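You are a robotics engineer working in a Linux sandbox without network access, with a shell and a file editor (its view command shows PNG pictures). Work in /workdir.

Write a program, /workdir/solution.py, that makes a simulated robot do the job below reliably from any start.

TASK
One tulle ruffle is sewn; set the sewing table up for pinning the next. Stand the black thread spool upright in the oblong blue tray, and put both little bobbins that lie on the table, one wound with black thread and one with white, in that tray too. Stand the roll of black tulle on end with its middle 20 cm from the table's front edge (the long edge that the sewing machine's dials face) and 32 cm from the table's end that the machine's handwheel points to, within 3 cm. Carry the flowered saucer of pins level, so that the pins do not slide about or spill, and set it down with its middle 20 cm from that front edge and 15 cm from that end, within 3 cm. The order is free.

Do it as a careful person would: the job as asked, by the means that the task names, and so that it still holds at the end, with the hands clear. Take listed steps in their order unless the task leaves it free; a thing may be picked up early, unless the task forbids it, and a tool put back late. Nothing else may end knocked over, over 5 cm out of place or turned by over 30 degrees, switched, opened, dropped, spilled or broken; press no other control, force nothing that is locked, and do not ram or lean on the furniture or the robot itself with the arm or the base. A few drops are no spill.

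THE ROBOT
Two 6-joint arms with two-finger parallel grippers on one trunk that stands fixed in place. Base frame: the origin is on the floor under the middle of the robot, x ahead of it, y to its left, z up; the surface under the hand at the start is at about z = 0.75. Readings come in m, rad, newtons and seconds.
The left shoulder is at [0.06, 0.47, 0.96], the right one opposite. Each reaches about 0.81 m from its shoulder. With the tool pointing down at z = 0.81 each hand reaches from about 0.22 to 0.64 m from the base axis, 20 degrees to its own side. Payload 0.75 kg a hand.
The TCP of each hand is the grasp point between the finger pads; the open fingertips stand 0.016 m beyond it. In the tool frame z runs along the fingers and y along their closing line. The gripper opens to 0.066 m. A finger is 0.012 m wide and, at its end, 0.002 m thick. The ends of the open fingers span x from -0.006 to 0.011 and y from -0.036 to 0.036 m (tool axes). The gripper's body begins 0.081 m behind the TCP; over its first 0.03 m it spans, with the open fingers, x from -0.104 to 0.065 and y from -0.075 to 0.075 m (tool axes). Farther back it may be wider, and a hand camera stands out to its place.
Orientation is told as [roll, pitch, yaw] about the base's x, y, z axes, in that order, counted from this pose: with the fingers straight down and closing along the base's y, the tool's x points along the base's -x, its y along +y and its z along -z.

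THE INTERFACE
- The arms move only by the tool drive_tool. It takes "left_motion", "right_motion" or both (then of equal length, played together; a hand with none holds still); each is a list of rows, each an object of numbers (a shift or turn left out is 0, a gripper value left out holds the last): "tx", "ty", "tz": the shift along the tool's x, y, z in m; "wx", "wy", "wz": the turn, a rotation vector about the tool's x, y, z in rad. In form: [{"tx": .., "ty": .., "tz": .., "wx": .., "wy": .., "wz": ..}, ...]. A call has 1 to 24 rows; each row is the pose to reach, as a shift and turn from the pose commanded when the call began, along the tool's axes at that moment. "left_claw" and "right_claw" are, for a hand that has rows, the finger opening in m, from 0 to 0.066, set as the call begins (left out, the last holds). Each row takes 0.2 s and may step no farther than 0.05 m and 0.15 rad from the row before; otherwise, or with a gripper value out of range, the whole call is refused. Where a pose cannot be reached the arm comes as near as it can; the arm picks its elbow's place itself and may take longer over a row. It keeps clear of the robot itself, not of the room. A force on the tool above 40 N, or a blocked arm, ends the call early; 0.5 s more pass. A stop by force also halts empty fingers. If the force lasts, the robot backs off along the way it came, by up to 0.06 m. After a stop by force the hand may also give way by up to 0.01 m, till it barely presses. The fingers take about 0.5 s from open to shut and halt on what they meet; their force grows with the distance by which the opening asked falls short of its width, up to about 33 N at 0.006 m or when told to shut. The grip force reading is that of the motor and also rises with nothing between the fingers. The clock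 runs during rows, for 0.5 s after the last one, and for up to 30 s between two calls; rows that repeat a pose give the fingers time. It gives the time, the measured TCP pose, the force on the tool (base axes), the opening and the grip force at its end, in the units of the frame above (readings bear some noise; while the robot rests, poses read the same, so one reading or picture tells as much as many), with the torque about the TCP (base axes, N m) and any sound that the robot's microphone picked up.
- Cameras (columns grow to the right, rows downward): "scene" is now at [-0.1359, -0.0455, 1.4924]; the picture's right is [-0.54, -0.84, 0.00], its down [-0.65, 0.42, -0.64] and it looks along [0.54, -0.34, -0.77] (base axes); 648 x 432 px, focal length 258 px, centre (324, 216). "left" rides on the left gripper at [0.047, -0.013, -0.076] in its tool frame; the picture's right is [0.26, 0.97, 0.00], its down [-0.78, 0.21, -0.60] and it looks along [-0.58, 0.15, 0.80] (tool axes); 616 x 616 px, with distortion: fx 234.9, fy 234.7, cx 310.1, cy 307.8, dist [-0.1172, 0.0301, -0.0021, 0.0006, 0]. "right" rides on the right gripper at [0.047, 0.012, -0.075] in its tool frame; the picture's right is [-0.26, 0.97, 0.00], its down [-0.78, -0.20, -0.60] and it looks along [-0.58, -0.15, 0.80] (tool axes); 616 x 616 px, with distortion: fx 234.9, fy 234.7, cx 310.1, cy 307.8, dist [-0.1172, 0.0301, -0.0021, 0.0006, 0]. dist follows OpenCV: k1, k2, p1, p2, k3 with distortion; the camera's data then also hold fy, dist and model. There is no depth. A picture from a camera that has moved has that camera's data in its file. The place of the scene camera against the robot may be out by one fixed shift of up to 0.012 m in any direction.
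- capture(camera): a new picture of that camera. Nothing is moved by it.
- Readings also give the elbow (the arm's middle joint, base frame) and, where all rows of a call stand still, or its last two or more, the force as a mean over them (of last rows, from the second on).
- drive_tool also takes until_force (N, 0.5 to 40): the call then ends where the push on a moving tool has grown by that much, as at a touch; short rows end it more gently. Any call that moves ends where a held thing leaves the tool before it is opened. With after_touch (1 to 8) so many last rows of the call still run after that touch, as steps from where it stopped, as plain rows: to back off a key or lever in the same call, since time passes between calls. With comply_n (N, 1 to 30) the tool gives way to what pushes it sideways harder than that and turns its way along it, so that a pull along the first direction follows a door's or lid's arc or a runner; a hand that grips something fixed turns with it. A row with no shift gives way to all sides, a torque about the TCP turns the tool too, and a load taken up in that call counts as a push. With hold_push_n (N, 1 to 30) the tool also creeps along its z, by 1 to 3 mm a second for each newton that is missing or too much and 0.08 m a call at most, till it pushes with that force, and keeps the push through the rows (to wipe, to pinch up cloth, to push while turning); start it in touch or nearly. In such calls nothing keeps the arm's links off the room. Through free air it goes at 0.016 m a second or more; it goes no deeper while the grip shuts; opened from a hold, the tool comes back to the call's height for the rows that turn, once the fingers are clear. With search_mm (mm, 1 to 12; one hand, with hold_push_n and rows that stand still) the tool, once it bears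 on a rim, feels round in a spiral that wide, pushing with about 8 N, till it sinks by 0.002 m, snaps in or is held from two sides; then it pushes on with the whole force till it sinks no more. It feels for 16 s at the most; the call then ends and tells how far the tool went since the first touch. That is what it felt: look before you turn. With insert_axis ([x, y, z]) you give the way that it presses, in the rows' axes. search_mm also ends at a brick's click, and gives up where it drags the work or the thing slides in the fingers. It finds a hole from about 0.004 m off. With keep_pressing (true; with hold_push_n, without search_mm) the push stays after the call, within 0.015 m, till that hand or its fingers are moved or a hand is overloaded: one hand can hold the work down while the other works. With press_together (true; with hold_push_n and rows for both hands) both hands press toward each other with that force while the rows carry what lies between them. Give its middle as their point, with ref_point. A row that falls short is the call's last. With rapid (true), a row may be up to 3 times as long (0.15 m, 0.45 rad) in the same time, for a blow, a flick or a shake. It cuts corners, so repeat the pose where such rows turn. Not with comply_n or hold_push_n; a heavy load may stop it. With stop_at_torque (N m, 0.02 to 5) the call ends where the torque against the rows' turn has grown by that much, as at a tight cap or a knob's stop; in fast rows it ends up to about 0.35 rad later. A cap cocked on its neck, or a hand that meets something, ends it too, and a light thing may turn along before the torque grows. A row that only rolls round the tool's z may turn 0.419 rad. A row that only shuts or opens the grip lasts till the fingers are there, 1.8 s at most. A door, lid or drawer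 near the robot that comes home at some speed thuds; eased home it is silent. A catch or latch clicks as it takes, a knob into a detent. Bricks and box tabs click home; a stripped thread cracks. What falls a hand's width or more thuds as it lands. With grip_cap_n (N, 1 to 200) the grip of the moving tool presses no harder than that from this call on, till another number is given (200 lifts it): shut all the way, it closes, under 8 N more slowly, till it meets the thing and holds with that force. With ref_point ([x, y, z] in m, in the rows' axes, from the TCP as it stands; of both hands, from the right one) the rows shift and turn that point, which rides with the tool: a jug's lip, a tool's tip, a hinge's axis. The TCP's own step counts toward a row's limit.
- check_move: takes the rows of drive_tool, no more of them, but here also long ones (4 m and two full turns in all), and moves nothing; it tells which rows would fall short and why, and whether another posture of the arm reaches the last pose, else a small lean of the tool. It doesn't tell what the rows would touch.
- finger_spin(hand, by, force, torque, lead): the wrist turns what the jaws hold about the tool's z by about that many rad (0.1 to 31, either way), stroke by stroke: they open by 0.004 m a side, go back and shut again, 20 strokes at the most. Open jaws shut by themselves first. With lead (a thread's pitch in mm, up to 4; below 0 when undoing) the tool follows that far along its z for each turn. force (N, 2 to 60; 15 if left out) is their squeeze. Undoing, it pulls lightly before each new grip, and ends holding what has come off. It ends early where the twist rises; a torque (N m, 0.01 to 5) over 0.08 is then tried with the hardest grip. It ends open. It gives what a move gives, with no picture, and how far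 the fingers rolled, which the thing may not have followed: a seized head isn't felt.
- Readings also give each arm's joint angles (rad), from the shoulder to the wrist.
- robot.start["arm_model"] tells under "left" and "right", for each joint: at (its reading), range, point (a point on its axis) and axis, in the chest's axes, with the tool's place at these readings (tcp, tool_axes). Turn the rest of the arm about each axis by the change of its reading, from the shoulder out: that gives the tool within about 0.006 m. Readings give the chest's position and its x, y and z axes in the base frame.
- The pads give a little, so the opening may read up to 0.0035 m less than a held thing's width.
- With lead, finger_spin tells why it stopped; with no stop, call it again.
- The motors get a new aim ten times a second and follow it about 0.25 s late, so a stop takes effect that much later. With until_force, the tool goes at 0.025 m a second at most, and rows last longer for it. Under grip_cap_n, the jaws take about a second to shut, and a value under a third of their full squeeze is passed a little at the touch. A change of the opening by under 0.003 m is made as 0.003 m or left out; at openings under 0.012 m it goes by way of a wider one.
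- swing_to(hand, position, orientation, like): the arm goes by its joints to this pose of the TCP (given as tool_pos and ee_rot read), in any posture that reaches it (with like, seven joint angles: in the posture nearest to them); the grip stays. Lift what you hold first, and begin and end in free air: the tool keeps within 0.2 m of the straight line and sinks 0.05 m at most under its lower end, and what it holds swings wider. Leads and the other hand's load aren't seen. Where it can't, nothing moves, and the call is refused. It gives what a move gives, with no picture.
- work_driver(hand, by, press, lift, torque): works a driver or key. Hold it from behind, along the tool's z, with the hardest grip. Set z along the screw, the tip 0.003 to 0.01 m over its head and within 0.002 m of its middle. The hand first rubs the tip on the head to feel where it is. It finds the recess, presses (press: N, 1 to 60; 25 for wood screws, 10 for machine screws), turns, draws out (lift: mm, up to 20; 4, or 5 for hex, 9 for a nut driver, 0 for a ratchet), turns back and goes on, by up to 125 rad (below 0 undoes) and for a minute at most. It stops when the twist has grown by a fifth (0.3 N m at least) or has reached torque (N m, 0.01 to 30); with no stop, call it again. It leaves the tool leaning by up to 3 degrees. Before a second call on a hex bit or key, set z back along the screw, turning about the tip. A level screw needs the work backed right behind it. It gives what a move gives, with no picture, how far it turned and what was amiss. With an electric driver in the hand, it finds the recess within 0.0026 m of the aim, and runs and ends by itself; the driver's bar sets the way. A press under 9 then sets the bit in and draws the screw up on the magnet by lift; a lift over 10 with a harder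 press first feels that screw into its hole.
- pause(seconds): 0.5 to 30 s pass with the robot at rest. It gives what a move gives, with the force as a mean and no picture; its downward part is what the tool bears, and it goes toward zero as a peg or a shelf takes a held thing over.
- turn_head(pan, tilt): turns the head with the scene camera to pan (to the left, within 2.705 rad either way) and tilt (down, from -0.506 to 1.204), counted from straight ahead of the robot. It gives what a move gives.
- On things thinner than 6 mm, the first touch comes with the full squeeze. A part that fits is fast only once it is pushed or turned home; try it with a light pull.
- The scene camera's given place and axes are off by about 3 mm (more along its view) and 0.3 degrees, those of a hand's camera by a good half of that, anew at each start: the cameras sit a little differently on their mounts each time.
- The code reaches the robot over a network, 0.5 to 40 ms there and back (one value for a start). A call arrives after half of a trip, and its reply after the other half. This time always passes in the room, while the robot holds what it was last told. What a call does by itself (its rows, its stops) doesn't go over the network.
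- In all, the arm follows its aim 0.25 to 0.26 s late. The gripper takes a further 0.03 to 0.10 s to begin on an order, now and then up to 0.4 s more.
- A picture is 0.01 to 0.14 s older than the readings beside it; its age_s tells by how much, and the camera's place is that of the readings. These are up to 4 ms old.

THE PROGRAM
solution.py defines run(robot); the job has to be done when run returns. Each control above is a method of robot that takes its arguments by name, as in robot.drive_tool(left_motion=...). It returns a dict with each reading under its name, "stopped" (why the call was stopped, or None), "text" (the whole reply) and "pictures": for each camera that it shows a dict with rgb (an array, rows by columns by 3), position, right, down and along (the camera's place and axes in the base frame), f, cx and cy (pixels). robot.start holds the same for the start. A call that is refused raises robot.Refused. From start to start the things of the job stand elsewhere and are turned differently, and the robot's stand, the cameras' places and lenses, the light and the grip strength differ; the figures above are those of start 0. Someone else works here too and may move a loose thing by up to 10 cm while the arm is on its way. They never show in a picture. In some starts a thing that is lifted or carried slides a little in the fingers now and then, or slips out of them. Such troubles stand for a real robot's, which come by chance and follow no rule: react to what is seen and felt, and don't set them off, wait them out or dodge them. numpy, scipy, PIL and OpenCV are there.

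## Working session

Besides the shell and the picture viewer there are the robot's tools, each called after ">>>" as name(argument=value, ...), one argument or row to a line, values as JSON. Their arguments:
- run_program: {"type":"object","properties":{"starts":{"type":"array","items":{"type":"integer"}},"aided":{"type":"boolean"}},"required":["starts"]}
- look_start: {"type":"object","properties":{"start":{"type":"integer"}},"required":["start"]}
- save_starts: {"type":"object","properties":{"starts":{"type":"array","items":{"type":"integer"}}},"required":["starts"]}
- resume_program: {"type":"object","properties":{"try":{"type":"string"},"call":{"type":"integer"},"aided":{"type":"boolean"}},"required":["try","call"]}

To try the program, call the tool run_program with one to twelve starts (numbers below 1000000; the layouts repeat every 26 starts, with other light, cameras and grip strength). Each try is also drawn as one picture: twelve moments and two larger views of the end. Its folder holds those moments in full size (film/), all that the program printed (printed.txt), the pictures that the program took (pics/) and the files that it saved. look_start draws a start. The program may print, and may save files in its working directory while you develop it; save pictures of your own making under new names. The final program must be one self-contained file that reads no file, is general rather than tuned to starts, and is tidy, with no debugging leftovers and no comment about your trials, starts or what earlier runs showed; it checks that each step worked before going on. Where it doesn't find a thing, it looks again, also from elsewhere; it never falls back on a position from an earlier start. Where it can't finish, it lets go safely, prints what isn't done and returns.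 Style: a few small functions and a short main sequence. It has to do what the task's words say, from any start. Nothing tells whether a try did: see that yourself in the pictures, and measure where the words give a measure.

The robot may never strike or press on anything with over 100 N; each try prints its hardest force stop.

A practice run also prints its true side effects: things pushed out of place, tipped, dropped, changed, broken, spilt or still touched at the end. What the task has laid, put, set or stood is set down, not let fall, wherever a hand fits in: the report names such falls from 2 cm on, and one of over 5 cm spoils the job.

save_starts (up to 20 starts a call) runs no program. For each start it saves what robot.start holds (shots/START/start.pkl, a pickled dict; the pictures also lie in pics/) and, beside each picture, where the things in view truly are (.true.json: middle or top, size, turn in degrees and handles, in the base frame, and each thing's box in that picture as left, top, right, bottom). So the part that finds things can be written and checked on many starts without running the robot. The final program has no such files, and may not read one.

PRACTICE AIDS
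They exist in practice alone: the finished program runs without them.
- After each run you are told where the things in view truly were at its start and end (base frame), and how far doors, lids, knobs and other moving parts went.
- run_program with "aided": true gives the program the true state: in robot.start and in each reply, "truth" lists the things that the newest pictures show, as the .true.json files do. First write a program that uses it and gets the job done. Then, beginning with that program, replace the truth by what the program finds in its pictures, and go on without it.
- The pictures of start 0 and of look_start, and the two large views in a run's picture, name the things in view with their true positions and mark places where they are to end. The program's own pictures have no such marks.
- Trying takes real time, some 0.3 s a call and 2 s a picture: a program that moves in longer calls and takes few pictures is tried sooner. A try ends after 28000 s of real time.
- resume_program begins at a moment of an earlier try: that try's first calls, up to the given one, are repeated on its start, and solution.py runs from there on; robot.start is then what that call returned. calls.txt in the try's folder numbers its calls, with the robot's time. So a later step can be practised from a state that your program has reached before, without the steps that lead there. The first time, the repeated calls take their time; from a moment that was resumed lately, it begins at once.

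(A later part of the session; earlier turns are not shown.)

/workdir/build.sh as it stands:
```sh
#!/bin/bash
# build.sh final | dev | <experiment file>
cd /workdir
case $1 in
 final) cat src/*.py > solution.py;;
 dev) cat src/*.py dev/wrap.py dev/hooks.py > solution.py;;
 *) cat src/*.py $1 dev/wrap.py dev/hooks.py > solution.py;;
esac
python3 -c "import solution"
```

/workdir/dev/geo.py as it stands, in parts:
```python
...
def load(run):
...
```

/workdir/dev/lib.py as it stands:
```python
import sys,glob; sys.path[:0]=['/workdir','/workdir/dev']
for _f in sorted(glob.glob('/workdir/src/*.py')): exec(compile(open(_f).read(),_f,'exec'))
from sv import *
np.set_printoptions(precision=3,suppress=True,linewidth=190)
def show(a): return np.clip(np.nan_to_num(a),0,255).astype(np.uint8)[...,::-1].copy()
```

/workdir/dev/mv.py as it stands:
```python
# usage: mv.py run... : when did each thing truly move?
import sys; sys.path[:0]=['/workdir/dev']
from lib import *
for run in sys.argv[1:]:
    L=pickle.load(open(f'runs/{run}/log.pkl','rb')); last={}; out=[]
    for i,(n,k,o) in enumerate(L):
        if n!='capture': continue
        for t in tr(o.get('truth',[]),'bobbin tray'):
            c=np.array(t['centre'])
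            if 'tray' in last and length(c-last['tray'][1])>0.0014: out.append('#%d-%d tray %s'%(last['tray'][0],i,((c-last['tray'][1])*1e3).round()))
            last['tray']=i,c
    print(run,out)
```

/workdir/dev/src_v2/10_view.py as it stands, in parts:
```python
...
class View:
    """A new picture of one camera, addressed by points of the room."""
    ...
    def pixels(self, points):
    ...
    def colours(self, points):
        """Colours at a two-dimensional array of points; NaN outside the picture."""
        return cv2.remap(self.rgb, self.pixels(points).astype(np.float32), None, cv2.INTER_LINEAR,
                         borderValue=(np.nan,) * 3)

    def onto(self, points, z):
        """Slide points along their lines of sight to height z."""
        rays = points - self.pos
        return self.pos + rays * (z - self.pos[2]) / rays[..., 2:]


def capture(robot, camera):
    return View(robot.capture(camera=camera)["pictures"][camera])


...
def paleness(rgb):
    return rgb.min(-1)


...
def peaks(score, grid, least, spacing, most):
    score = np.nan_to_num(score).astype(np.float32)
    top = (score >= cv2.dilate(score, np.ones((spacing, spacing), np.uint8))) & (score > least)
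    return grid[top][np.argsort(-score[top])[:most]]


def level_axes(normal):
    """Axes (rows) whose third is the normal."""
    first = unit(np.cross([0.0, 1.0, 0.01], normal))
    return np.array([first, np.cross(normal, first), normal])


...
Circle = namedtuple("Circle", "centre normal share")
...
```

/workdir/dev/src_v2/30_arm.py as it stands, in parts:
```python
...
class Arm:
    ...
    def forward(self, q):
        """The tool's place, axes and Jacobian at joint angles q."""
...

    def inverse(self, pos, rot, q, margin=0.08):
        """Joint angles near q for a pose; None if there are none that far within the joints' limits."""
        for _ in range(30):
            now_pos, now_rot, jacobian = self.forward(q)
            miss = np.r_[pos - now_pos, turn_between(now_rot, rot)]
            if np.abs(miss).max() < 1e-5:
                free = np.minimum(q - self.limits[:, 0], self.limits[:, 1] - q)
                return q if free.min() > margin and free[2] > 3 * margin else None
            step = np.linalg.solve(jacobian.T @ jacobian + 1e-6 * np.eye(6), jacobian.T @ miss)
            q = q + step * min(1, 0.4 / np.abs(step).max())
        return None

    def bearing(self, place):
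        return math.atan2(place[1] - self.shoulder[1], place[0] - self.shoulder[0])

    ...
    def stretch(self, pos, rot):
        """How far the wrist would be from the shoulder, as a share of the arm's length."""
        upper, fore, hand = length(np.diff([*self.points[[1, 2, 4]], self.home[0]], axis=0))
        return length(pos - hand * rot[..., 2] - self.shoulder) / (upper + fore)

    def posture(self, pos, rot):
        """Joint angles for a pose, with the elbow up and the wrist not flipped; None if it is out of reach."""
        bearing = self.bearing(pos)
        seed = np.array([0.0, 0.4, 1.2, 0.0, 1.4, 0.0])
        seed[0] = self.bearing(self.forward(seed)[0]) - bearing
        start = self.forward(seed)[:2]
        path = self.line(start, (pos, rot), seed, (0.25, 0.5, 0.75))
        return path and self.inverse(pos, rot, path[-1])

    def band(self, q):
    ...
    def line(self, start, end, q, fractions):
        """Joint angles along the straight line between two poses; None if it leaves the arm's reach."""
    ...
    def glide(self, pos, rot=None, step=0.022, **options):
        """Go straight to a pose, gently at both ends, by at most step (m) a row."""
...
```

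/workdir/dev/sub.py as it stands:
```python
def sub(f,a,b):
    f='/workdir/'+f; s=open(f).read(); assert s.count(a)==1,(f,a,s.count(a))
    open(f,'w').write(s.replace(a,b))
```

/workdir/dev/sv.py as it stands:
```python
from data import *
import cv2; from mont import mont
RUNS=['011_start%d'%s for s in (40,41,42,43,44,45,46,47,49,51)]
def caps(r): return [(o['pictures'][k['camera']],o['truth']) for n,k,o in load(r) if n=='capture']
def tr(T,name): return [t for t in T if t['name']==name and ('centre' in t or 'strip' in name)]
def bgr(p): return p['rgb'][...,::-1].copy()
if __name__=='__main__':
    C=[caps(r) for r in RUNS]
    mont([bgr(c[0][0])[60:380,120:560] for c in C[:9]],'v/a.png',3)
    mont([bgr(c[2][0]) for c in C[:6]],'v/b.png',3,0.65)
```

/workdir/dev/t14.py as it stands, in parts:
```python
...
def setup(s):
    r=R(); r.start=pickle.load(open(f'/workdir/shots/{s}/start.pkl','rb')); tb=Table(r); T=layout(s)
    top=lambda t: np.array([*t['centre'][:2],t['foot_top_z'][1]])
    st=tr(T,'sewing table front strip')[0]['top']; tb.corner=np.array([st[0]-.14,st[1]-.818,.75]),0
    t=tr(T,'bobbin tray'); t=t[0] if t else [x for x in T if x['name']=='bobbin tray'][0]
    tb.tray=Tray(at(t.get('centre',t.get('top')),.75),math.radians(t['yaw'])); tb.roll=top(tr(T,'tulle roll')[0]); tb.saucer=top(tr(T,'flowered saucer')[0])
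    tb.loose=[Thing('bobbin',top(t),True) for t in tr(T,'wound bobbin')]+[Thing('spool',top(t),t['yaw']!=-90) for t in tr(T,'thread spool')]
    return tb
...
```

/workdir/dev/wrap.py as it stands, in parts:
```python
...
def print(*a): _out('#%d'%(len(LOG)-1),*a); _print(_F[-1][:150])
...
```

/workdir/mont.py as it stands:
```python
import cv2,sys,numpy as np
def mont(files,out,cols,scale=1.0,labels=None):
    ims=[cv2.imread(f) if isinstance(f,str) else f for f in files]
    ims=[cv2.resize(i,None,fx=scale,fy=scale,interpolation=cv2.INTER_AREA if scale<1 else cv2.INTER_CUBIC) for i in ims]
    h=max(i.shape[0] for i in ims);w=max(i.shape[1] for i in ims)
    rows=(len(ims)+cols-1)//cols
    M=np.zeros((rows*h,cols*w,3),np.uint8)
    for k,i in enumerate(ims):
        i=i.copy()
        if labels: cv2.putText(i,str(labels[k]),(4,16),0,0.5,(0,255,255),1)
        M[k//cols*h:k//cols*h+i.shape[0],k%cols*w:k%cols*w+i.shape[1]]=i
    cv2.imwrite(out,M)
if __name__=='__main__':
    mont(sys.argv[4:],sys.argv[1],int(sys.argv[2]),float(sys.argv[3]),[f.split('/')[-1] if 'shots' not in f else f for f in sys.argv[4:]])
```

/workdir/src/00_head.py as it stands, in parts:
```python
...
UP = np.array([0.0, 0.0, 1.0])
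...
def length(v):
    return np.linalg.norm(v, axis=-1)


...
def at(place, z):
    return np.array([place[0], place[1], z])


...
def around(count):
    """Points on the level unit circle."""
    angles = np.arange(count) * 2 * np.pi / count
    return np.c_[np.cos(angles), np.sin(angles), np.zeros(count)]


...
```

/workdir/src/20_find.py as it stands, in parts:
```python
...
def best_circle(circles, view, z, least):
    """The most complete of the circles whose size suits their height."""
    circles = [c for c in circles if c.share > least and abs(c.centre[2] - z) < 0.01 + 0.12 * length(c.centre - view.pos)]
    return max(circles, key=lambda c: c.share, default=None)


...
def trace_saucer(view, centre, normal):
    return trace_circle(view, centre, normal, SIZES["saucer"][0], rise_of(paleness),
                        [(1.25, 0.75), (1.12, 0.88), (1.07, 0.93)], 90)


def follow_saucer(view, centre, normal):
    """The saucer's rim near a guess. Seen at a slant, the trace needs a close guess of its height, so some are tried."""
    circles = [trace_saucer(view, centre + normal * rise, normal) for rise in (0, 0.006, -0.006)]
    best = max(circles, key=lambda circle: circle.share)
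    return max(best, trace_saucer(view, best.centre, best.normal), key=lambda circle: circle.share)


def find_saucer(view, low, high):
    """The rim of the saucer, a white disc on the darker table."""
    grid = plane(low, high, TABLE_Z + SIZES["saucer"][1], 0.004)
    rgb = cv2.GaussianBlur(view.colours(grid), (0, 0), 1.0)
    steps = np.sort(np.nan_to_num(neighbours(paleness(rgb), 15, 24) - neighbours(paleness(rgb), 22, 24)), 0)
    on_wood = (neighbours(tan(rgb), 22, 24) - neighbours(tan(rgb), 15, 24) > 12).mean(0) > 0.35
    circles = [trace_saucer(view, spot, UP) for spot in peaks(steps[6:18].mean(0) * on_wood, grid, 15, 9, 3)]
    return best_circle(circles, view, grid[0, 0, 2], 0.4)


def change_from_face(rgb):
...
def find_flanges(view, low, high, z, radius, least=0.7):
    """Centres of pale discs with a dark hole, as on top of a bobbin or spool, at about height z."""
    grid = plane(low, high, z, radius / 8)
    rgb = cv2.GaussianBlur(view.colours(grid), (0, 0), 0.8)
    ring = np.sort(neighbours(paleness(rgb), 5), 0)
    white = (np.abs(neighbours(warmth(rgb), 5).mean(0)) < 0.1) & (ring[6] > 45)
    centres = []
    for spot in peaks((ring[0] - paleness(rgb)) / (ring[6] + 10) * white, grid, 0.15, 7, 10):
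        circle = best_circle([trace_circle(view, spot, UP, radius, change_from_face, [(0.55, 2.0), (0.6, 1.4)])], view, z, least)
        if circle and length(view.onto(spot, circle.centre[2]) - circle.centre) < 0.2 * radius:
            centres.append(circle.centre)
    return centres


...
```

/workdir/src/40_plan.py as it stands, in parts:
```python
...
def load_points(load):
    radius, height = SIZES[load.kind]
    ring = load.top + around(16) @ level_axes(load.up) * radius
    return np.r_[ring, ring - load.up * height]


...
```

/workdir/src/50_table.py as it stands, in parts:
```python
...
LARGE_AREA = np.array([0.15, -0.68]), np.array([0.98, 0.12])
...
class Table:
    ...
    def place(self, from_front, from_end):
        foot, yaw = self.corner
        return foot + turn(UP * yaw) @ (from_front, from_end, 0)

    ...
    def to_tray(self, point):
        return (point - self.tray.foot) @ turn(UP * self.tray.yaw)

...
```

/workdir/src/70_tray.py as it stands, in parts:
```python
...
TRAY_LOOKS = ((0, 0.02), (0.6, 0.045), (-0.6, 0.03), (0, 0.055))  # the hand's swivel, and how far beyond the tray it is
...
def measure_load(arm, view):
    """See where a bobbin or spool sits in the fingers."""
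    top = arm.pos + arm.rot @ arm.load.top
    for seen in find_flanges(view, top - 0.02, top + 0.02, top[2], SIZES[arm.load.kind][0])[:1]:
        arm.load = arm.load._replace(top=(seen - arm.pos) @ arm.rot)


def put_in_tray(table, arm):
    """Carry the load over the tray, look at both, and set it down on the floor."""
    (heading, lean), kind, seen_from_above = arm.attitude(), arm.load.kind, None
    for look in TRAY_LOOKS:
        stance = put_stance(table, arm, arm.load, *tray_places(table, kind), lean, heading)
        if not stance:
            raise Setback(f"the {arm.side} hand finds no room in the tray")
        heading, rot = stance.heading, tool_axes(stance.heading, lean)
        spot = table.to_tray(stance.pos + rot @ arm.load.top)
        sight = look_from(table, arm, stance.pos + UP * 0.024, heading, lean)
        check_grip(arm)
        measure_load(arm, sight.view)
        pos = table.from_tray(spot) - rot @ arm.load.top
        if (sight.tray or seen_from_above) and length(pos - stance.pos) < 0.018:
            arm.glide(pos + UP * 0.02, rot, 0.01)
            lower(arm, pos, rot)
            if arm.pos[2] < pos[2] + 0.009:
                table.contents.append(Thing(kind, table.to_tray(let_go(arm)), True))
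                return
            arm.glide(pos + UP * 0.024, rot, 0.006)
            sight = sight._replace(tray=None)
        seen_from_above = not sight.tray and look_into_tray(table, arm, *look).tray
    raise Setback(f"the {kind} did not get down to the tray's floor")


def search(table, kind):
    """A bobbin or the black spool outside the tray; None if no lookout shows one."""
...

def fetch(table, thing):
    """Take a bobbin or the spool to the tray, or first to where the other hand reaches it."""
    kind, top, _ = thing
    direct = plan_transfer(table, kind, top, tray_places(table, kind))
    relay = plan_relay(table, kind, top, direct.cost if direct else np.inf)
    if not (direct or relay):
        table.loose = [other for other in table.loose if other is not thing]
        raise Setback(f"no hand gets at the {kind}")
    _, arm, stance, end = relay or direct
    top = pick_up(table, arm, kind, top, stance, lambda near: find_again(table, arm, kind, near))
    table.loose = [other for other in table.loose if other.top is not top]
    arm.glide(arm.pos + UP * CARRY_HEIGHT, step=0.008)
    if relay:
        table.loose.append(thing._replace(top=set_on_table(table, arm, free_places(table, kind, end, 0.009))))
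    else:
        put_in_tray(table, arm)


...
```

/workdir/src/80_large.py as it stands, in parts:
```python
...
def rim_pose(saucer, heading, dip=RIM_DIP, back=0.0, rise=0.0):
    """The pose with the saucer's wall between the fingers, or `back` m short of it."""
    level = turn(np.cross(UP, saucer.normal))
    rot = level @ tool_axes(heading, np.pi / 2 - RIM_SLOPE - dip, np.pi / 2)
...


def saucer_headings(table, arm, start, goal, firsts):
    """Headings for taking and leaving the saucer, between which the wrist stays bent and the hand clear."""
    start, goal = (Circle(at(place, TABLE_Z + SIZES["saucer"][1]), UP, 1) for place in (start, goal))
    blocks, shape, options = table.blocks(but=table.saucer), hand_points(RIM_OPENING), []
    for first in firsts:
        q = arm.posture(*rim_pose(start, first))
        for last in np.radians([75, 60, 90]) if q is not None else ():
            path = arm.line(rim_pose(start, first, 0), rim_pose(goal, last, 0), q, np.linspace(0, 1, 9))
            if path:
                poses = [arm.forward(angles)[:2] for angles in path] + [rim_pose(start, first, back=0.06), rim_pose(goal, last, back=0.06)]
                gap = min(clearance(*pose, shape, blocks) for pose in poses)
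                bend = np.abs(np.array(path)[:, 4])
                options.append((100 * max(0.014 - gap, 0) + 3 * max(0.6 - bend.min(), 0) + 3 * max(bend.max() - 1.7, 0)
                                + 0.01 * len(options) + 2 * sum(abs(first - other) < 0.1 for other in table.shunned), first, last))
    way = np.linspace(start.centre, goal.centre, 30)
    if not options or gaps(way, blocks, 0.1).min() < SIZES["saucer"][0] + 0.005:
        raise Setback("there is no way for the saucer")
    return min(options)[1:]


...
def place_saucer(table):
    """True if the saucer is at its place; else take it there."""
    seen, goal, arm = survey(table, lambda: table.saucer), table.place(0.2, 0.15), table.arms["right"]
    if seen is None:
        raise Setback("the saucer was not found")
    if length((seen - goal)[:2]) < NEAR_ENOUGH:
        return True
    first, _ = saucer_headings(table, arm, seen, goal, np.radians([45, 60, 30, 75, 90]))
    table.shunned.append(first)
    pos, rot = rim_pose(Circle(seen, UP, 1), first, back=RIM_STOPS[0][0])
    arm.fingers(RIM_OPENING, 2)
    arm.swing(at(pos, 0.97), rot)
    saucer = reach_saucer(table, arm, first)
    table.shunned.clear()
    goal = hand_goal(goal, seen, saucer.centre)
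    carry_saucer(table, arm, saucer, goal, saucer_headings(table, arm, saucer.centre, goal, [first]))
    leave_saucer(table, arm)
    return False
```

```bash
cd /workdir && sed -n '1,/#10[3-6]/p' runs/019_start76/trace.txt | cut -c1-180 | head -24; sed -n '/#15[0-9]/,/#175/p' runs/019_start75/trace.txt | cut -c1-160 | head -12; cat > dev/t24.py <<'E'
from t14 import *
tb=setup(68%26); arm=tb.arms['right']; print(arm.limits)
for start,goal in (((.724,-.223),(.313,-.315)),((.734,-.227),(.323,-.319)),((.727,-.336),(.37,-.365)),((.734,-.352),(.377,-.381))):
    s,g=(Circle(at(p,.778),UP,1) for p in (start,goal)); print(start,goal)
    for first in (30,45,60,75,90):
        q=arm.posture(*rim_pose(s,np.radians(first))); print(' ',first,q,'%.2f'%arm.stretch(*rim_pose(s,np.radians(first))))
    for last in (45,60,75,90,105):
        q=arm.posture(*rim_pose(g,np.radians(last),0)); print('  last',last,q)
E
cd dev; python3 t24.py
```

```text
#3-4 survey roll [ 548 -302  910]e[-5  1  0] saucer [ 944 -410  778]e[210 -63   0] tray [290  29 750]
#3-8 find_corner [ 166 -520  750] 0.0 e[-4  0  0]
#10 look l tcp[310 220 949] tray None | sY[345 241 806]e[-15  -7   1] sK[379 135 809]e[-11  -3   4] | in 
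#13 look r tcp[ 310 -182  950] tray None | b[ 352 -153  762]e[-3 -8  0] | in 
#17 look l tcp[309  23 878] tray [280  18 750]e[-9 -9  0] | b[ 267 -151  777]e[-1 -7 15] sY[344 239 797]e[-16  -9  -8] | in 
#18-17 plan_transfer bobbin right h9 l0 c0.1 tot2.2 end[264  -8 766]
#23 look r tcp[ 273 -149  834] tray None | b[ 268 -148  764]e[ 0 -4  2] b[ 354 -151  762]e[-1 -6  0] | in 
#25 look r tcp[ 273 -146  794] tray None | b[ 269 -148  763]e[ 1 -4  1] b[ 354 -151  762]e[-1 -6  0] b[ 377 -152  728]e[ 22  -7 -34] | in 
#27 look r tcp[ 274 -148  770] tray None | b[ 355 -150  761]e[ 0 -5 -1] b[ 270 -147  763]e[ 2 -3  1] | in 
#18-28 pick_up w0.0186 top[4 0 5] tcp[ 274 -149  768]
#30-29 put_stance h54 c3.0 pos[266  -5 771]
#33 look r tcp[268  -5 795] tray [291  23 750]e[ 2 -4  0] |  | in 
#34-33 measure_load w0.0186 top[2 1 6] e[ 3 -4  1]T1
#35-38 lower off[-1  1  0]
#44 look r tcp[291  25 880] tray [287  20 750]e[-2 -7  0] | sK[387 125 805]e[ -3 -13   0] | in b[ -1 -30  19]
#45-44 plan_transfer bobbin right h-1 l8 c0.3 tot4.5 end[305  44 766]
#48 look r tcp[ 360 -151  837] tray None | b[ 355 -150  763]e[ 0 -5  1] | in 
#50 look r tcp[ 358 -149  793] tray None | b[ 357 -149  762]e[ 2 -4  0] | in 
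#52 look r tcp[ 361 -149  771] tray None | b[ 357 -149  762]e[ 2 -4  0] | in 
#45-53 pick_up w0.0186 top[4 0 7] tcp[ 361 -150  769]
#55-54 put_stance h53 c4.5 pos[307  47 773]
#58 look r tcp[307  48 799] tray [290  23 750]e[ 1 -4  0] |  | in b[ -1 -31  18]
#59-58 measure_load w0.0186 top[3 1 8] e[ 3 -3  0]T2
#60-64 lower off[ 1  1 -1]
#150-150 survey roll [ 374 -192  910]e[0 4 0] saucer [ 727 -336  778]e[0 5 0] tray [356  43 750]
#151-150 saucer_headings [45. 75.]
#155-154 find_saucer [ 736 -352  792]e[  9 -11  14] n[ 0.5 -5.5] 0.90
#157-156 find_saucer [ 737 -351  796]e[ 10 -10  18] n[ 0.5 -5.7] 0.94
#159-158 follow_saucer [ 738 -355  793]e[ 11 -14  15] n[ 0.5 -5.6] 0.84
#161-160 follow_saucer [ 738 -355  793]e[ 11 -14  15] n[ 0.5 -5.6] 0.83
#163-162 follow_saucer [ 736 -355  791]e[  9 -14  13] n[ 0.8 -5.6] 0.69
#165-164 follow_saucer [ 736 -355  791]e[  9 -14  13] n[ 0.6 -5.6] 0.72
#165-164 saucer_headings [45. 75.]
#169-168 follow_saucer [ 734 -354  803]e[ 10 -15  13]T1 n[-0.7 -5.2] 0.79
#168-168 watch_saucer w0.0019 c[ 6 41 53] roll 1.4 pitch 33.4 z792 true[(0.776, 1)]
#171-170 follow_saucer [ 736 -357  810]e[  9 -16  14] n[ 0.4 -5.4] 0.74
[[-3.054  3.054]
 [-1.815  1.222]
 [ 0.035  3.107]
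 [-3.054  3.054]
 [-1.833  2.199]
 [-3.054  3.054]]
(0.724, -0.223) (0.313, -0.315)
  30 [ 0.268  0.895  1.445  2.078  0.235 -0.674] 0.81
  45 [ 0.162  0.965  1.288  1.464  0.493 -0.284] 0.85
  60 [ 0.086  1.111  0.973  1.153  0.807 -0.137] 0.93
  75 None 1.01
  90 None 1.11
  last 45 None
  last 60 [-0.358  0.615  2.772  1.876  1.07  -1.849]
  last 75 [-0.362  0.574  2.576  1.475  1.012 -1.581]
  last 90 [-0.305  0.596  2.368  1.168  1.074 -1.378]
  last 105 [-0.221  0.649  2.159  0.941  1.191 -1.253]
(0.734, -0.227) (0.323, -0.319)
  30 [ 0.255  0.917  1.396  1.948  0.232 -0.55 ] 0.83
  45 [ 0.151  0.992  1.228  1.4    0.505 -0.219] 0.87
  60 None 0.94
  75 None 1.03
  90 None 1.13
  last 45 None
  last 60 [-0.36   0.601  2.739  1.85   1.056 -1.797]
  last 75 [-0.363  0.574  2.54   1.452  1.015 -1.539]
  last 90 [-0.308  0.604  2.33   1.15   1.087 -1.347]
  last 105 [-0.227  0.662  2.117  0.928  1.209 -1.23 ]
(0.727, -0.336) (0.37, -0.365)
  30 [ 0.034  0.861  1.522  1.842  0.404 -0.601] 0.79
  45 [-0.059  0.957  1.305  1.377  0.66  -0.348] 0.85
  60 [-0.117  1.131  0.93   1.101  0.977 -0.208] 0.93
  75 None 1.03
  90 None 1.13
  last 45 [-0.421  0.6    2.736  2.036  1.091 -1.776]
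  last 60 [-0.48   0.574  2.54   1.596  1.011 -1.539]
  last 75 [-0.456  0.605  2.325  1.255  1.066 -1.333]
  last 90 [-0.395  0.666  2.103  1.005  1.187 -1.201]
  last 105 [-0.313  0.744  1.88   0.82   1.337 -1.131]
(0.734, -0.352) (0.377, -0.381)
  30 [-0.     0.877  1.486  1.76   0.423 -0.539] 0.80
  45 [-0.089  0.981  1.253  1.33   0.689 -0.312] 0.86
  60 None 0.95
  75 None 1.04
  90 None 1.14
  last 45 [-0.489  0.588  2.694  1.945  1.059 -1.725]
  last 60 [-0.526  0.577  2.493  1.522  1.014 -1.487]
  last 75 [-0.494  0.617  2.275  1.2    1.087 -1.296]
  last 90 [-0.429  0.683  2.052  0.965  1.217 -1.178]
  last 105 [-0.345  0.764  1.828  0.79   1.371 -1.119]
```

```bash
cd /workdir && cat > dev/t25.py <<'E'
from lib import *
from mont import mont
L=load('019_start76'); v=View(L[4][2]['pictures']['scene']); c=find_saucer(v,*LARGE_AREA); print(c)
im=show(v.rgb); cv2.polylines(im,[v.pixels(c.centre+around(40)*.074).astype(np.int32)],True,(0,255,0)); a=cv2.resize(im[60:260,230:480],None,fx=2.5,fy=2.5,interpolation=cv2.INTER_CUBIC)
L=load('019_start75'); v=View(L[131][2]['pictures']['right']); g=np.array([.727,-.336,.778]); c=find_saucer(v,g-.15,g+.15); print(c); print(follow_saucer(v,c.centre,c.normal)); print(follow_saucer(v,c.centre,UP))
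im=show(v.rgb); cv2.polylines(im,[v.pixels(c.centre+around(40)@level_axes(c.normal)*.074).astype(np.int32)],True,(0,255,0))
cv2.imwrite('/workdir/v/a.png',np.hstack([a,im[:500]]))
E
cd dev; python3 t25.py
```

```text
Circle(centre=array([ 0.883, -0.388,  0.818]), normal=array([-0.042, -0.17 ,  0.985]), share=np.float64(0.8666666666666667))
Circle(centre=array([ 0.781, -0.298,  0.749]), normal=array([-0.176, -0.167,  0.97 ]), share=np.float64(0.5333333333333333))
Circle(centre=array([ 0.736, -0.352,  0.792]), normal=array([ 0.008, -0.095,  0.995]), share=np.float64(0.9111111111111111))
Circle(centre=array([ 0.736, -0.352,  0.792]), normal=array([ 0.008, -0.095,  0.995]), share=np.float64(0.9111111111111111))
```

View /workdir/v/a.png

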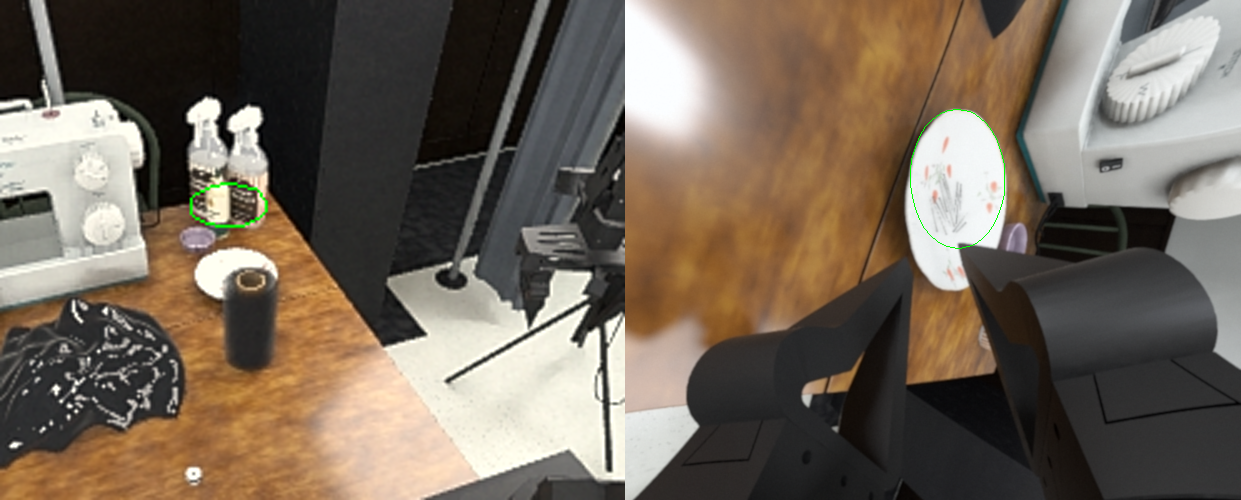

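```bash
cd /workdir && cat > dev/sl.py <<'E'
# slides of held things, from the traces
import sys,glob,re
for f in sorted(sum((glob.glob(f'/workdir/runs/{a}*/trace.txt') for a in sys.argv[1:]),[])):
    out=[];last=None;sa=[]
    for l in open(f):
        m=re.search(r'(pick_up|measure_load|watch_saucer) w([\d.]+) (?:top|c)\[\s*(-?\d+)\s+(-?\d+)\s+(-?\d+)\](.*)',l)
        if m:
            w=float(m[2]); t=[int(m[i]) for i in (3,4,5)]
            if m[1]=='pick_up': last=t; kind='R' if t[1]>20 else 's' if w>.0225 else 'b'; out.append(' '+kind)
            elif m[1]=='measure_load': out.append('(%+d,%+d%s)'%(t[0]-last[0],t[2]-last[2],''.join(re.findall(r'T\d+',m[6]))))
            else: sa.append(t)
        m=re.search(r'lower off\[.*?(-?\d+)\]',l)
        if m: out.append('%+d'%int(m[1]))
    print(f.split('/')[3][:3],f.split('/')[3][9:],''.join(out),' saucer x%d..%d z%d..%d'%(min(t[0] for t in sa),max(t[0] for t in sa),min(t[2] for t in sa),max(t[2] for t in sa)) if sa else '')
E
python3 dev/sl.py 017 018 019; python3 dev/mv.py 019_start72 019_start70 019_start68 019_start66| cut -c1-200 | head -30
```

```text
017 53  b(+0,+0T1)-2 b(-1,+1T1)(-1,+3T1)(-1,+3T1)(+0,+2T1)-2 b(+0,+7T5)(+0,+7T5)(+0,+7T5)(+0,+7T5)-3 b(+0,+0T1)(+0,+1T2)(+0,+3T2)(-1,+4T2)+1 b(-1,+1T1)(-1,+1T1)(-1,+1T1)(+0,+4T1)+0 b(+0,-1T1)(+0,+0T1)(+0,+0T1)(+0,+0T1)-3 R-1 b(+1,+1T1)(+1,+1T1)(+1,+0T1)(+1,+1T1)-4 b(-1,+0T1)(+0,+0T1)(-1,+1T2)(+0,+0T1)-3 b(+0,+1T1)(-1,+1T1)(-1,+1T1)(-1,+1T1)-4 b(+0,+1T1)(+0,+1T2)(+0,+1T2)(-1,+1T1)-4 b(+1,+1T1)(+1,+1T1)(+1,+1T1)(+1,+1)-3 b(+0,+0T1)(+0,+0T1)(+0,-1T2)(+0,+0T1)-4 b(-1,+1T1)(-1,+1T1)(-1,+0T1)(-1,+1T1)-3  saucer x5..7 z52..61
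017 54  b(-3,+0)+2 b(+1,+0)+1 s(-1,+1T1)+0 R+1  saucer x3..5 z46..54
017 56  b(+1,-2T5)(+1,-2T5)-1 b(-1,+0T1)+0 s(+0,-1T2)(+0,+0T3)-1 R-1  saucer x3..4 z52..58
017 57  b(+0,+1T1)-2 b(+1,+0T1)+0 s(+0,+0)-1 R-5  saucer x2..4 z47..53
017 58  
017 59  b(-2,+1T2)(-1,+0T2)(-1,+0T2)(-3,+6T1)-4 b(+1,+0T3)+0 b(+1,-2T2)(+1,-1T2)(+1,-1T1)+0 s(+0,+0)-2 R-4 R-1  saucer x3..5 z45..50
018 53  b(+0,+2T3)-3 b(-1,+1)-4 s(-1,+3T2)-2 R-1  saucer x5..7 z54..60
018 58  b(+0,+1T1)-4 b(+0,+0)-2 s(+0,+0T1)-4 R-3  saucer x5..7 z51..56
018 60  b(+0,+4T6)+0 b(+0,+0T1)-1 s(-1,+0T2)+0 R-2  saucer x3..4 z50..54
018 61  b(+1,+0T1)(+0,+0T2)+1 b(-2,+0T2)-7 s(+1,+15T3)+1 R-5  saucer x5..6 z52..56
018 62  b-5 b-3 b(+0,+0T1)-4 b(+0,+1T1)-7 s(-3,+15T4)+2 R+9 R+5  saucer x2..3 z53..58
018 63  b(+1,-1T1)+3 b(+0,+0T1)+1 s(-1,+0T1)+2 R+0  saucer x4..6 z47..54
019 64  b(+0,+0T4)+4 b(+0,+1T1)-5 s(+0,+1T1)+3 R-3  saucer x0..2 z52..58
019 65  b-3 b(+0,+0T4)-2 b(+0,+0T4)-1 s(+0,+0T2)-2 R-3  saucer x3..5 z53..59
019 66  b(+0,+0T1)-5 b(+0,+0T2)-4 s(-2,+0)-2 R-5  saucer x5..6 z54..63
019 67  b(-2,+1T2)-10 b(-1,+0T2)(-1,+4T2)-8 s(-1,+0)+0 R-6  saucer x0..3 z44..53
019 68  b(-1,+0T1)-3 s(+0,+0)-5 b(+0,+2T2)-6 R-2 
019 69  b(+1,+0)+0 b+2 b(+1,+0T2)+0 s(+0,+0)+1 R-1  saucer x6..8 z52..60
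019 70  b(+2,-1T1)-1 b(+1,+1T2)-4 s(+0,+0)+1 R-2  saucer x4..9 z50..60
019 72  b(-1,+2)-1 b(-2,+2T3)-2 s(-1,-1)-7 R+1  saucer x8..9 z56..60
019 73  b(+0,+0T1)-4 b(-1,+1T1)-1 s(+0,+0T1)-1 R+2  saucer x4..7 z48..60
019 74  b(-1,-1T2)(+0,-1T1)-3 s(+1,+0T1)+0 b(-1,+1T4)(-1,+1T4)-2 R+0  saucer x3..5 z50..55
019 75  b(+0,-1T5)+2 b(-1,+2T2)-3 s(-1,+0T1)+1 R+1  saucer x6..10 z53..63
019 76  b(-2,+1T1)+0 b(-1,+1T2)-1 s(+2,-1T5)+3 
019_start72 ['#56-69 tray [-7.  4.  0.]']
019_start70 ['#31-43 tray [5. 0. 0.]', '#60-72 tray [ 3. -1.  0.]']
019_start68 ['#30-43 tray [2. 5. 0.]', '#153-167 tray [ 4. -3.  0.]']
019_start66 ['#34-49 tray [-5. -2.  0.]', '#68-83 tray [ 2. -4.  0.]']
```

```bash
cd /workdir && python3 - <<'E'
import sys; sys.path.insert(0,'dev')
from sub import sub
f='src/40_plan.py'
sub(f,'''    ring = load.top + around(16) @ level_axes(load.up) * radius
    return np.r_[ring, ring - load.up * height]''','''    disc = load.top + np.r_[around(16), around(5) / 2] @ level_axes(load.up) * radius
    return np.r_[disc, disc - load.up * height]''')
f='src/20_find.py'
sub(f,'''    circles = [trace_saucer(view, spot, UP) for spot in peaks(steps[6:18].mean(0) * on_wood, grid, 15, 9, 3)]
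    return best_circle(circles, view, grid[0, 0, 2], 0.4)
''','''    circles = [trace_saucer(view, spot, UP) for spot in peaks(steps[6:18].mean(0) * on_wood, grid, 15, 9, 3)]
    circles = [follow_saucer(view, circle.centre, UP) for circle in circles if circle.share > 0.2]
    return best_circle([circle for circle in circles if is_china(view, circle.centre)], view, grid[0, 0, 2], 0.4)
''')
sub(f,'''def find_saucer(view, low, high):''','''def is_china(view, centre):
    """Whether a disc of the saucer's size is mostly of an even white."""
    pale = np.nan_to_num(paleness(view.colours(centre + around(24) * np.linspace(0.04, 0.065, 4)[:, None, None])))
    return np.mean(pale > max(0.8 * np.percentile(pale, 90), 90)) > 0.55


def find_saucer(view, low, high):''')
sub(f,'''    centres = []
    for spot in peaks((ring[0]''','''    circles = []
    for spot in peaks((ring[0]''')
sub(f,'''            centres.append(circle.centre)
    return centres
''','''            circles.append(circle)
    centres = [circle.centre for circle in sorted(circles, key=lambda circle: abs(circle.centre[2] - z))]
    return [centre for i, centre in enumerate(centres)
            if all(length(view.onto(centre, other[2]) - other) > radius for other in centres[:i])]
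''')
f='src/30_arm.py'
sub(f,'''        seed = np.array([0.0, 0.4, 1.2, 0.0, 1.4, 0.0])
        seed[0] = self.bearing(self.forward(seed)[0]) - bearing
        start = self.forward(seed)[:2]
        path = self.line(start, (pos, rot), seed, (0.25, 0.5, 0.75))
        return path and self.inverse(pos, rot, path[-1])
''','''        q = np.array([0.0, 0.4, 1.2, 0.0, 1.4, 0.0])
        q[0] = self.bearing(self.forward(q)[0]) - self.bearing(pos)
        start = self.forward(q)[:2]
        for share in (0.25, 0.5, 0.75):
            q, = self.line(start, (pos, rot), q, [share]) or [q]
        q = self.inverse(pos, rot, q)
        return q if q is not None and q[4] > 0 else None
''')
sub(f,'''        bearing = self.bearing(pos)
        q = np''','''        q = np''')
f='src/80_large.py'
sub(f,'''                                + 0.01 * len(options) + 2 *''','''                                + 10 * max(arm.stretch(*poses[0]) - 0.88, 0) + 0.01 * len(options)
                                + 2 *''')
sub(f,'np.radians([45, 60, 30, 75, 90]))','np.radians([45, 52, 38, 60, 30, 75, 90]))')
f='src/70_tray.py'
sub(f,'''    for look in TRAY_LOOKS:
        stance = put_stance''','''    for attempt, look in enumerate(TRAY_LOOKS):
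        stance = put_stance''')
sub(f,'''            if arm.pos[2] < pos[2] + 0.009:
                table.contents''','''            measure_load(arm, capture(table.robot, arm.side))
            if table.to_tray(arm.pos + arm.rot @ arm.load.top)[2] < spot[2] + 0.007 + 0.0015 * attempt:
                table.contents''')
sub(f,'''            arm.glide(pos + UP * 0.024, rot, 0.006)''','''            arm.glide(arm.pos + UP * 0.02, rot, 0.006)''')
sub(f,'''        fetch(table, thing)
    return not missing''','''        fetch(table, thing)
    else:
        table.loose = [thing for thing in table.loose if not thing.wanted]
    return not missing''')
sub('dev/t14.py','[45, 60, 30, 75, 90]','[45, 52, 38, 60, 30, 75, 90]')
E
cat > dev/t26.py <<'E'
# find_saucer on all scene pictures and first-stop hand pictures
from lib import *
import time
n=0;bad=0;T=0
for run in sys.argv[1:]:
    L=load(run); seen=set()
    for i,(nm,k,o) in enumerate(L[:300]):
        if nm!='capture' or not o.get('truth'): continue
        t=tr(o['truth'],'flowered saucer')
        if not t: continue
        c=at(t[0]['centre'],.778); v=View(o['pictures'][k['camera']])
        if k['camera']=='scene':
            r=tr(o['truth'],'tulle roll'); key=(tuple(c.round(2)),r and tuple(np.round(r[0]['centre'],2)) or None,tuple(v.rot[:,2].round(1)))
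            if key in seen: continue
            seen.add(key); lo,hi=LARGE_AREA
        elif k['camera']=='right' and v.rot[2,2]>-0.8 and o['right_tool_pos'][2]>.815 and o['right_gripper_width']<.025 and o['right_gripper_width']>.02: lo,hi=c-.15,c+.15
        else: continue
        t0=time.time(); s=find_saucer(v,lo,hi); T+=time.time()-t0; n+=1
        e=None if s is None else (v.onto(s.centre,.778) if k['camera']=='scene' else s.centre)-c
        if s is None or length(e[:2])>0.025 or s.share<.6: print(run,i,k['camera'],c[:2],e,s and round(s.share,2))
print(n,T/n)
E
cd dev; export OMP_NUM_THREADS=1; python3 t26.py $(ls ../runs | grep "^01[17]") > /tmp/a.txt & python3 t26.py $(ls ../runs | grep "^01[89]") > /tmp/b.txt; wait; cat /tmp/a.txt /tmp/b.txt; python3 t24.py | head -24
```

```text
011_start40 8 scene [ 0.706 -0.329] None None
011_start41 8 scene [ 0.731 -0.345] None None
011_start42 8 scene [ 0.731 -0.228] None None
011_start43 8 scene [ 0.679 -0.225] None None
011_start44 8 scene [ 0.667 -0.306] [0.198 0.202 0.   ] 0.61
011_start45 8 scene [ 0.732 -0.278] None None
011_start46 8 scene [ 0.718 -0.276] None None
011_start47 8 scene [ 0.731 -0.228] None None
011_start49 8 scene [ 0.727 -0.341] None None
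011_start51 8 scene [ 0.671 -0.364] [0.161 0.229 0.   ] 0.52
017_start53 8 scene [ 0.75  -0.312] None None
017_start54 8 scene [ 0.732 -0.278] None None
017_start56 8 scene [ 0.752 -0.289] None None
017_start57 8 scene [ 0.7   -0.288] None None
017_start58 8 scene [ 0.748 -0.348] None None
017_start59 8 scene [ 0.709 -0.284] None None
46 1.4738714332165925
018_start53 8 scene [ 0.75  -0.312] None None
018_start58 8 scene [ 0.748 -0.348] None None
018_start60 8 scene [ 0.716 -0.271] [0.128 0.189 0.   ] 0.5
018_start61 8 scene [ 0.664 -0.264] None None
018_start62 8 scene [ 0.713 -0.314] None None
018_start63 8 scene [ 0.714 -0.304] [0.176 0.27  0.   ] 0.49
019_start64 8 scene [ 0.717 -0.309] None None
019_start65 8 scene [ 0.71  -0.277] [0.156 0.239 0.   ] 0.48
019_start66 8 scene [ 0.706 -0.329] None None
019_start67 8 scene [ 0.731 -0.345] [0.137 0.262 0.   ] 0.51
019_start68 8 scene [ 0.731 -0.228] None None
019_start69 8 scene [ 0.679 -0.225] None None
019_start70 8 scene [ 0.667 -0.306] None None
019_start72 8 scene [ 0.718 -0.276] [0.138 0.217 0.   ] 0.49
019_start73 8 scene [ 0.731 -0.228] None None
019_start74 8 scene [ 0.723 -0.244] [0.161 0.211 0.   ] 0.44
019_start75 8 scene [ 0.727 -0.341] None None
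019_start76 8 scene [ 0.734 -0.347] [0.12  0.212 0.   ] 0.56
100 1.3902107715606689
[[-3.054  3.054]
 [-1.815  1.222]
 [ 0.035  3.107]
 [-3.054  3.054]
 [-1.833  2.199]
 [-3.054  3.054]]
(0.724, -0.223) (0.313, -0.315)
  30 [ 0.268  0.895  1.445  2.078  0.235 -0.674] 0.81
  45 [ 0.162  0.965  1.288  1.464  0.493 -0.284] 0.85
  60 [ 0.086  1.111  0.973  1.153  0.807 -0.137] 0.93
  75 None 1.01
  90 None 1.11
  last 45 None
  last 60 [-0.358  0.615  2.772  1.876  1.07  -1.849]
  last 75 [-0.362  0.574  2.576  1.475  1.012 -1.581]
  last 90 [-0.305  0.596  2.368  1.168  1.074 -1.378]
  last 105 [-0.221  0.649  2.159  0.941  1.191 -1.253]
(0.734, -0.227) (0.323, -0.319)
  30 [ 0.255  0.917  1.396  1.948  0.232 -0.55 ] 0.83
  45 [ 0.151  0.992  1.228  1.4    0.505 -0.219] 0.87
  60 None 0.94
  75 None 1.03
  90 None 1.13
  last 45 None
```

```bash
cd /workdir && python3 - <<'E'
import sys; sys.path.insert(0,'dev')
from sub import sub
f='src/30_arm.py'
sub(f,'''        start = self.forward(q)[:2]
        for share in (0.25, 0.5, 0.75):
            q, = self.line(start, (pos, rot), q, [share]) or [q]
        q = self.inverse(pos, rot, q)
        return q if q is not None and q[4] > 0 else None
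''','''        path = self.line(self.forward(q)[:2], (pos, rot), q, (0.25, 0.5, 0.75))
        return path and self.inverse(pos, rot, path[-1], margin)
''')
sub(f,'def posture(self, pos, rot):','def posture(self, pos, rot, margin=0.08):')
sub(f,'def inverse(self, pos, rot, q, margin=0.08):','def inverse(self, pos, rot, q, margin):')
sub('src/80_large.py','q = arm.posture(*rim_pose(start, first))','q = arm.posture(*rim_pose(start, first), margin=0.02)')
sub('src/20_find.py','view, grid[0, 0, 2], 0.4)','view, grid[0, 0, 2], 0.55)')
E
cat > dev/t27.py <<'E'
# map of saucer headings over places
from t14 import *
for s in (16,1,24):
    tb=setup(s); arm=tb.arms['right']; tb.loose=[]; tb.roll=at(tb.place(.2,.32),.91); print(s,tb.place(.2,.15),tb.saucer)
    for y in np.arange(-.12,-.5,-.06):
        row=[]
        for x in np.arange(.56,.88,.05):
            tb.saucer=np.array([x,y,.778])
            try: row.append('%3d/%2d'%tuple(np.degrees(saucer_headings(tb,arm,tb.saucer,tb.place(.2,.15),np.radians([45, 52, 38, 60, 30, 75, 90])))+.1))
            except Setback: row.append('  --  ')
        print('%.2f'%y,*row)
E
cd dev; python3 t27.py
```

```text
16 [ 0.32 -0.32  0.75] [ 0.731 -0.228  0.778]
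-0.12  52/75  60/75  60/75  52/75  45/75   --     --  
-0.18  45/75  52/75  52/75  52/75  52/75   --     --  
-0.24  45/75  45/75  45/75  52/75  45/75  30/75   --  
-0.30  45/75  45/75  45/75  45/75  45/75  38/75   --  
-0.36  45/75  45/75  45/75  45/75  38/75  38/75   --  
-0.42  45/75  45/75  45/75  45/75  38/75  30/75   --  
-0.48  45/75  45/75  45/75  45/75  30/75  30/75   --  
1 [ 0.42 -0.32  0.75] [ 0.75  -0.312  0.778]
-0.12   --     --    60/75  52/75  45/75   --     --  
-0.18   --    52/75  52/75  52/75  52/75   --     --  
-0.24  45/75  45/75  45/75  52/75  45/75  30/75   --  
-0.30  45/75  45/75  45/75  45/75  45/75  38/75   --  
-0.36  45/75  45/75  45/75  45/75  38/75  38/75   --  
-0.42  45/75  45/75  45/75  45/75  38/75  30/75   --  
-0.48  45/75  45/75  45/75  45/75  30/75  30/75   --  
24 [ 0.37 -0.37  0.75] [ 0.734 -0.347  0.778]
-0.12   --     --    60/75  52/75  45/75   --     --  
-0.18   --    52/75  52/75  52/75  52/75   --     --  
-0.24  45/75  45/75  45/75  52/75  45/75  30/75   --  
-0.30  45/75  45/75  45/75  45/75  45/75  38/75   --  
-0.36  45/75  45/75  45/75  45/75  38/75  38/75   --  
-0.42  45/75  45/75  45/75  45/75  38/75  30/75   --  
-0.48  45/75  45/75  45/75  45/75  30/75  30/75   --  
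```

```bash
cd /workdir && ./build.sh dev
```

```text
(no output)
```

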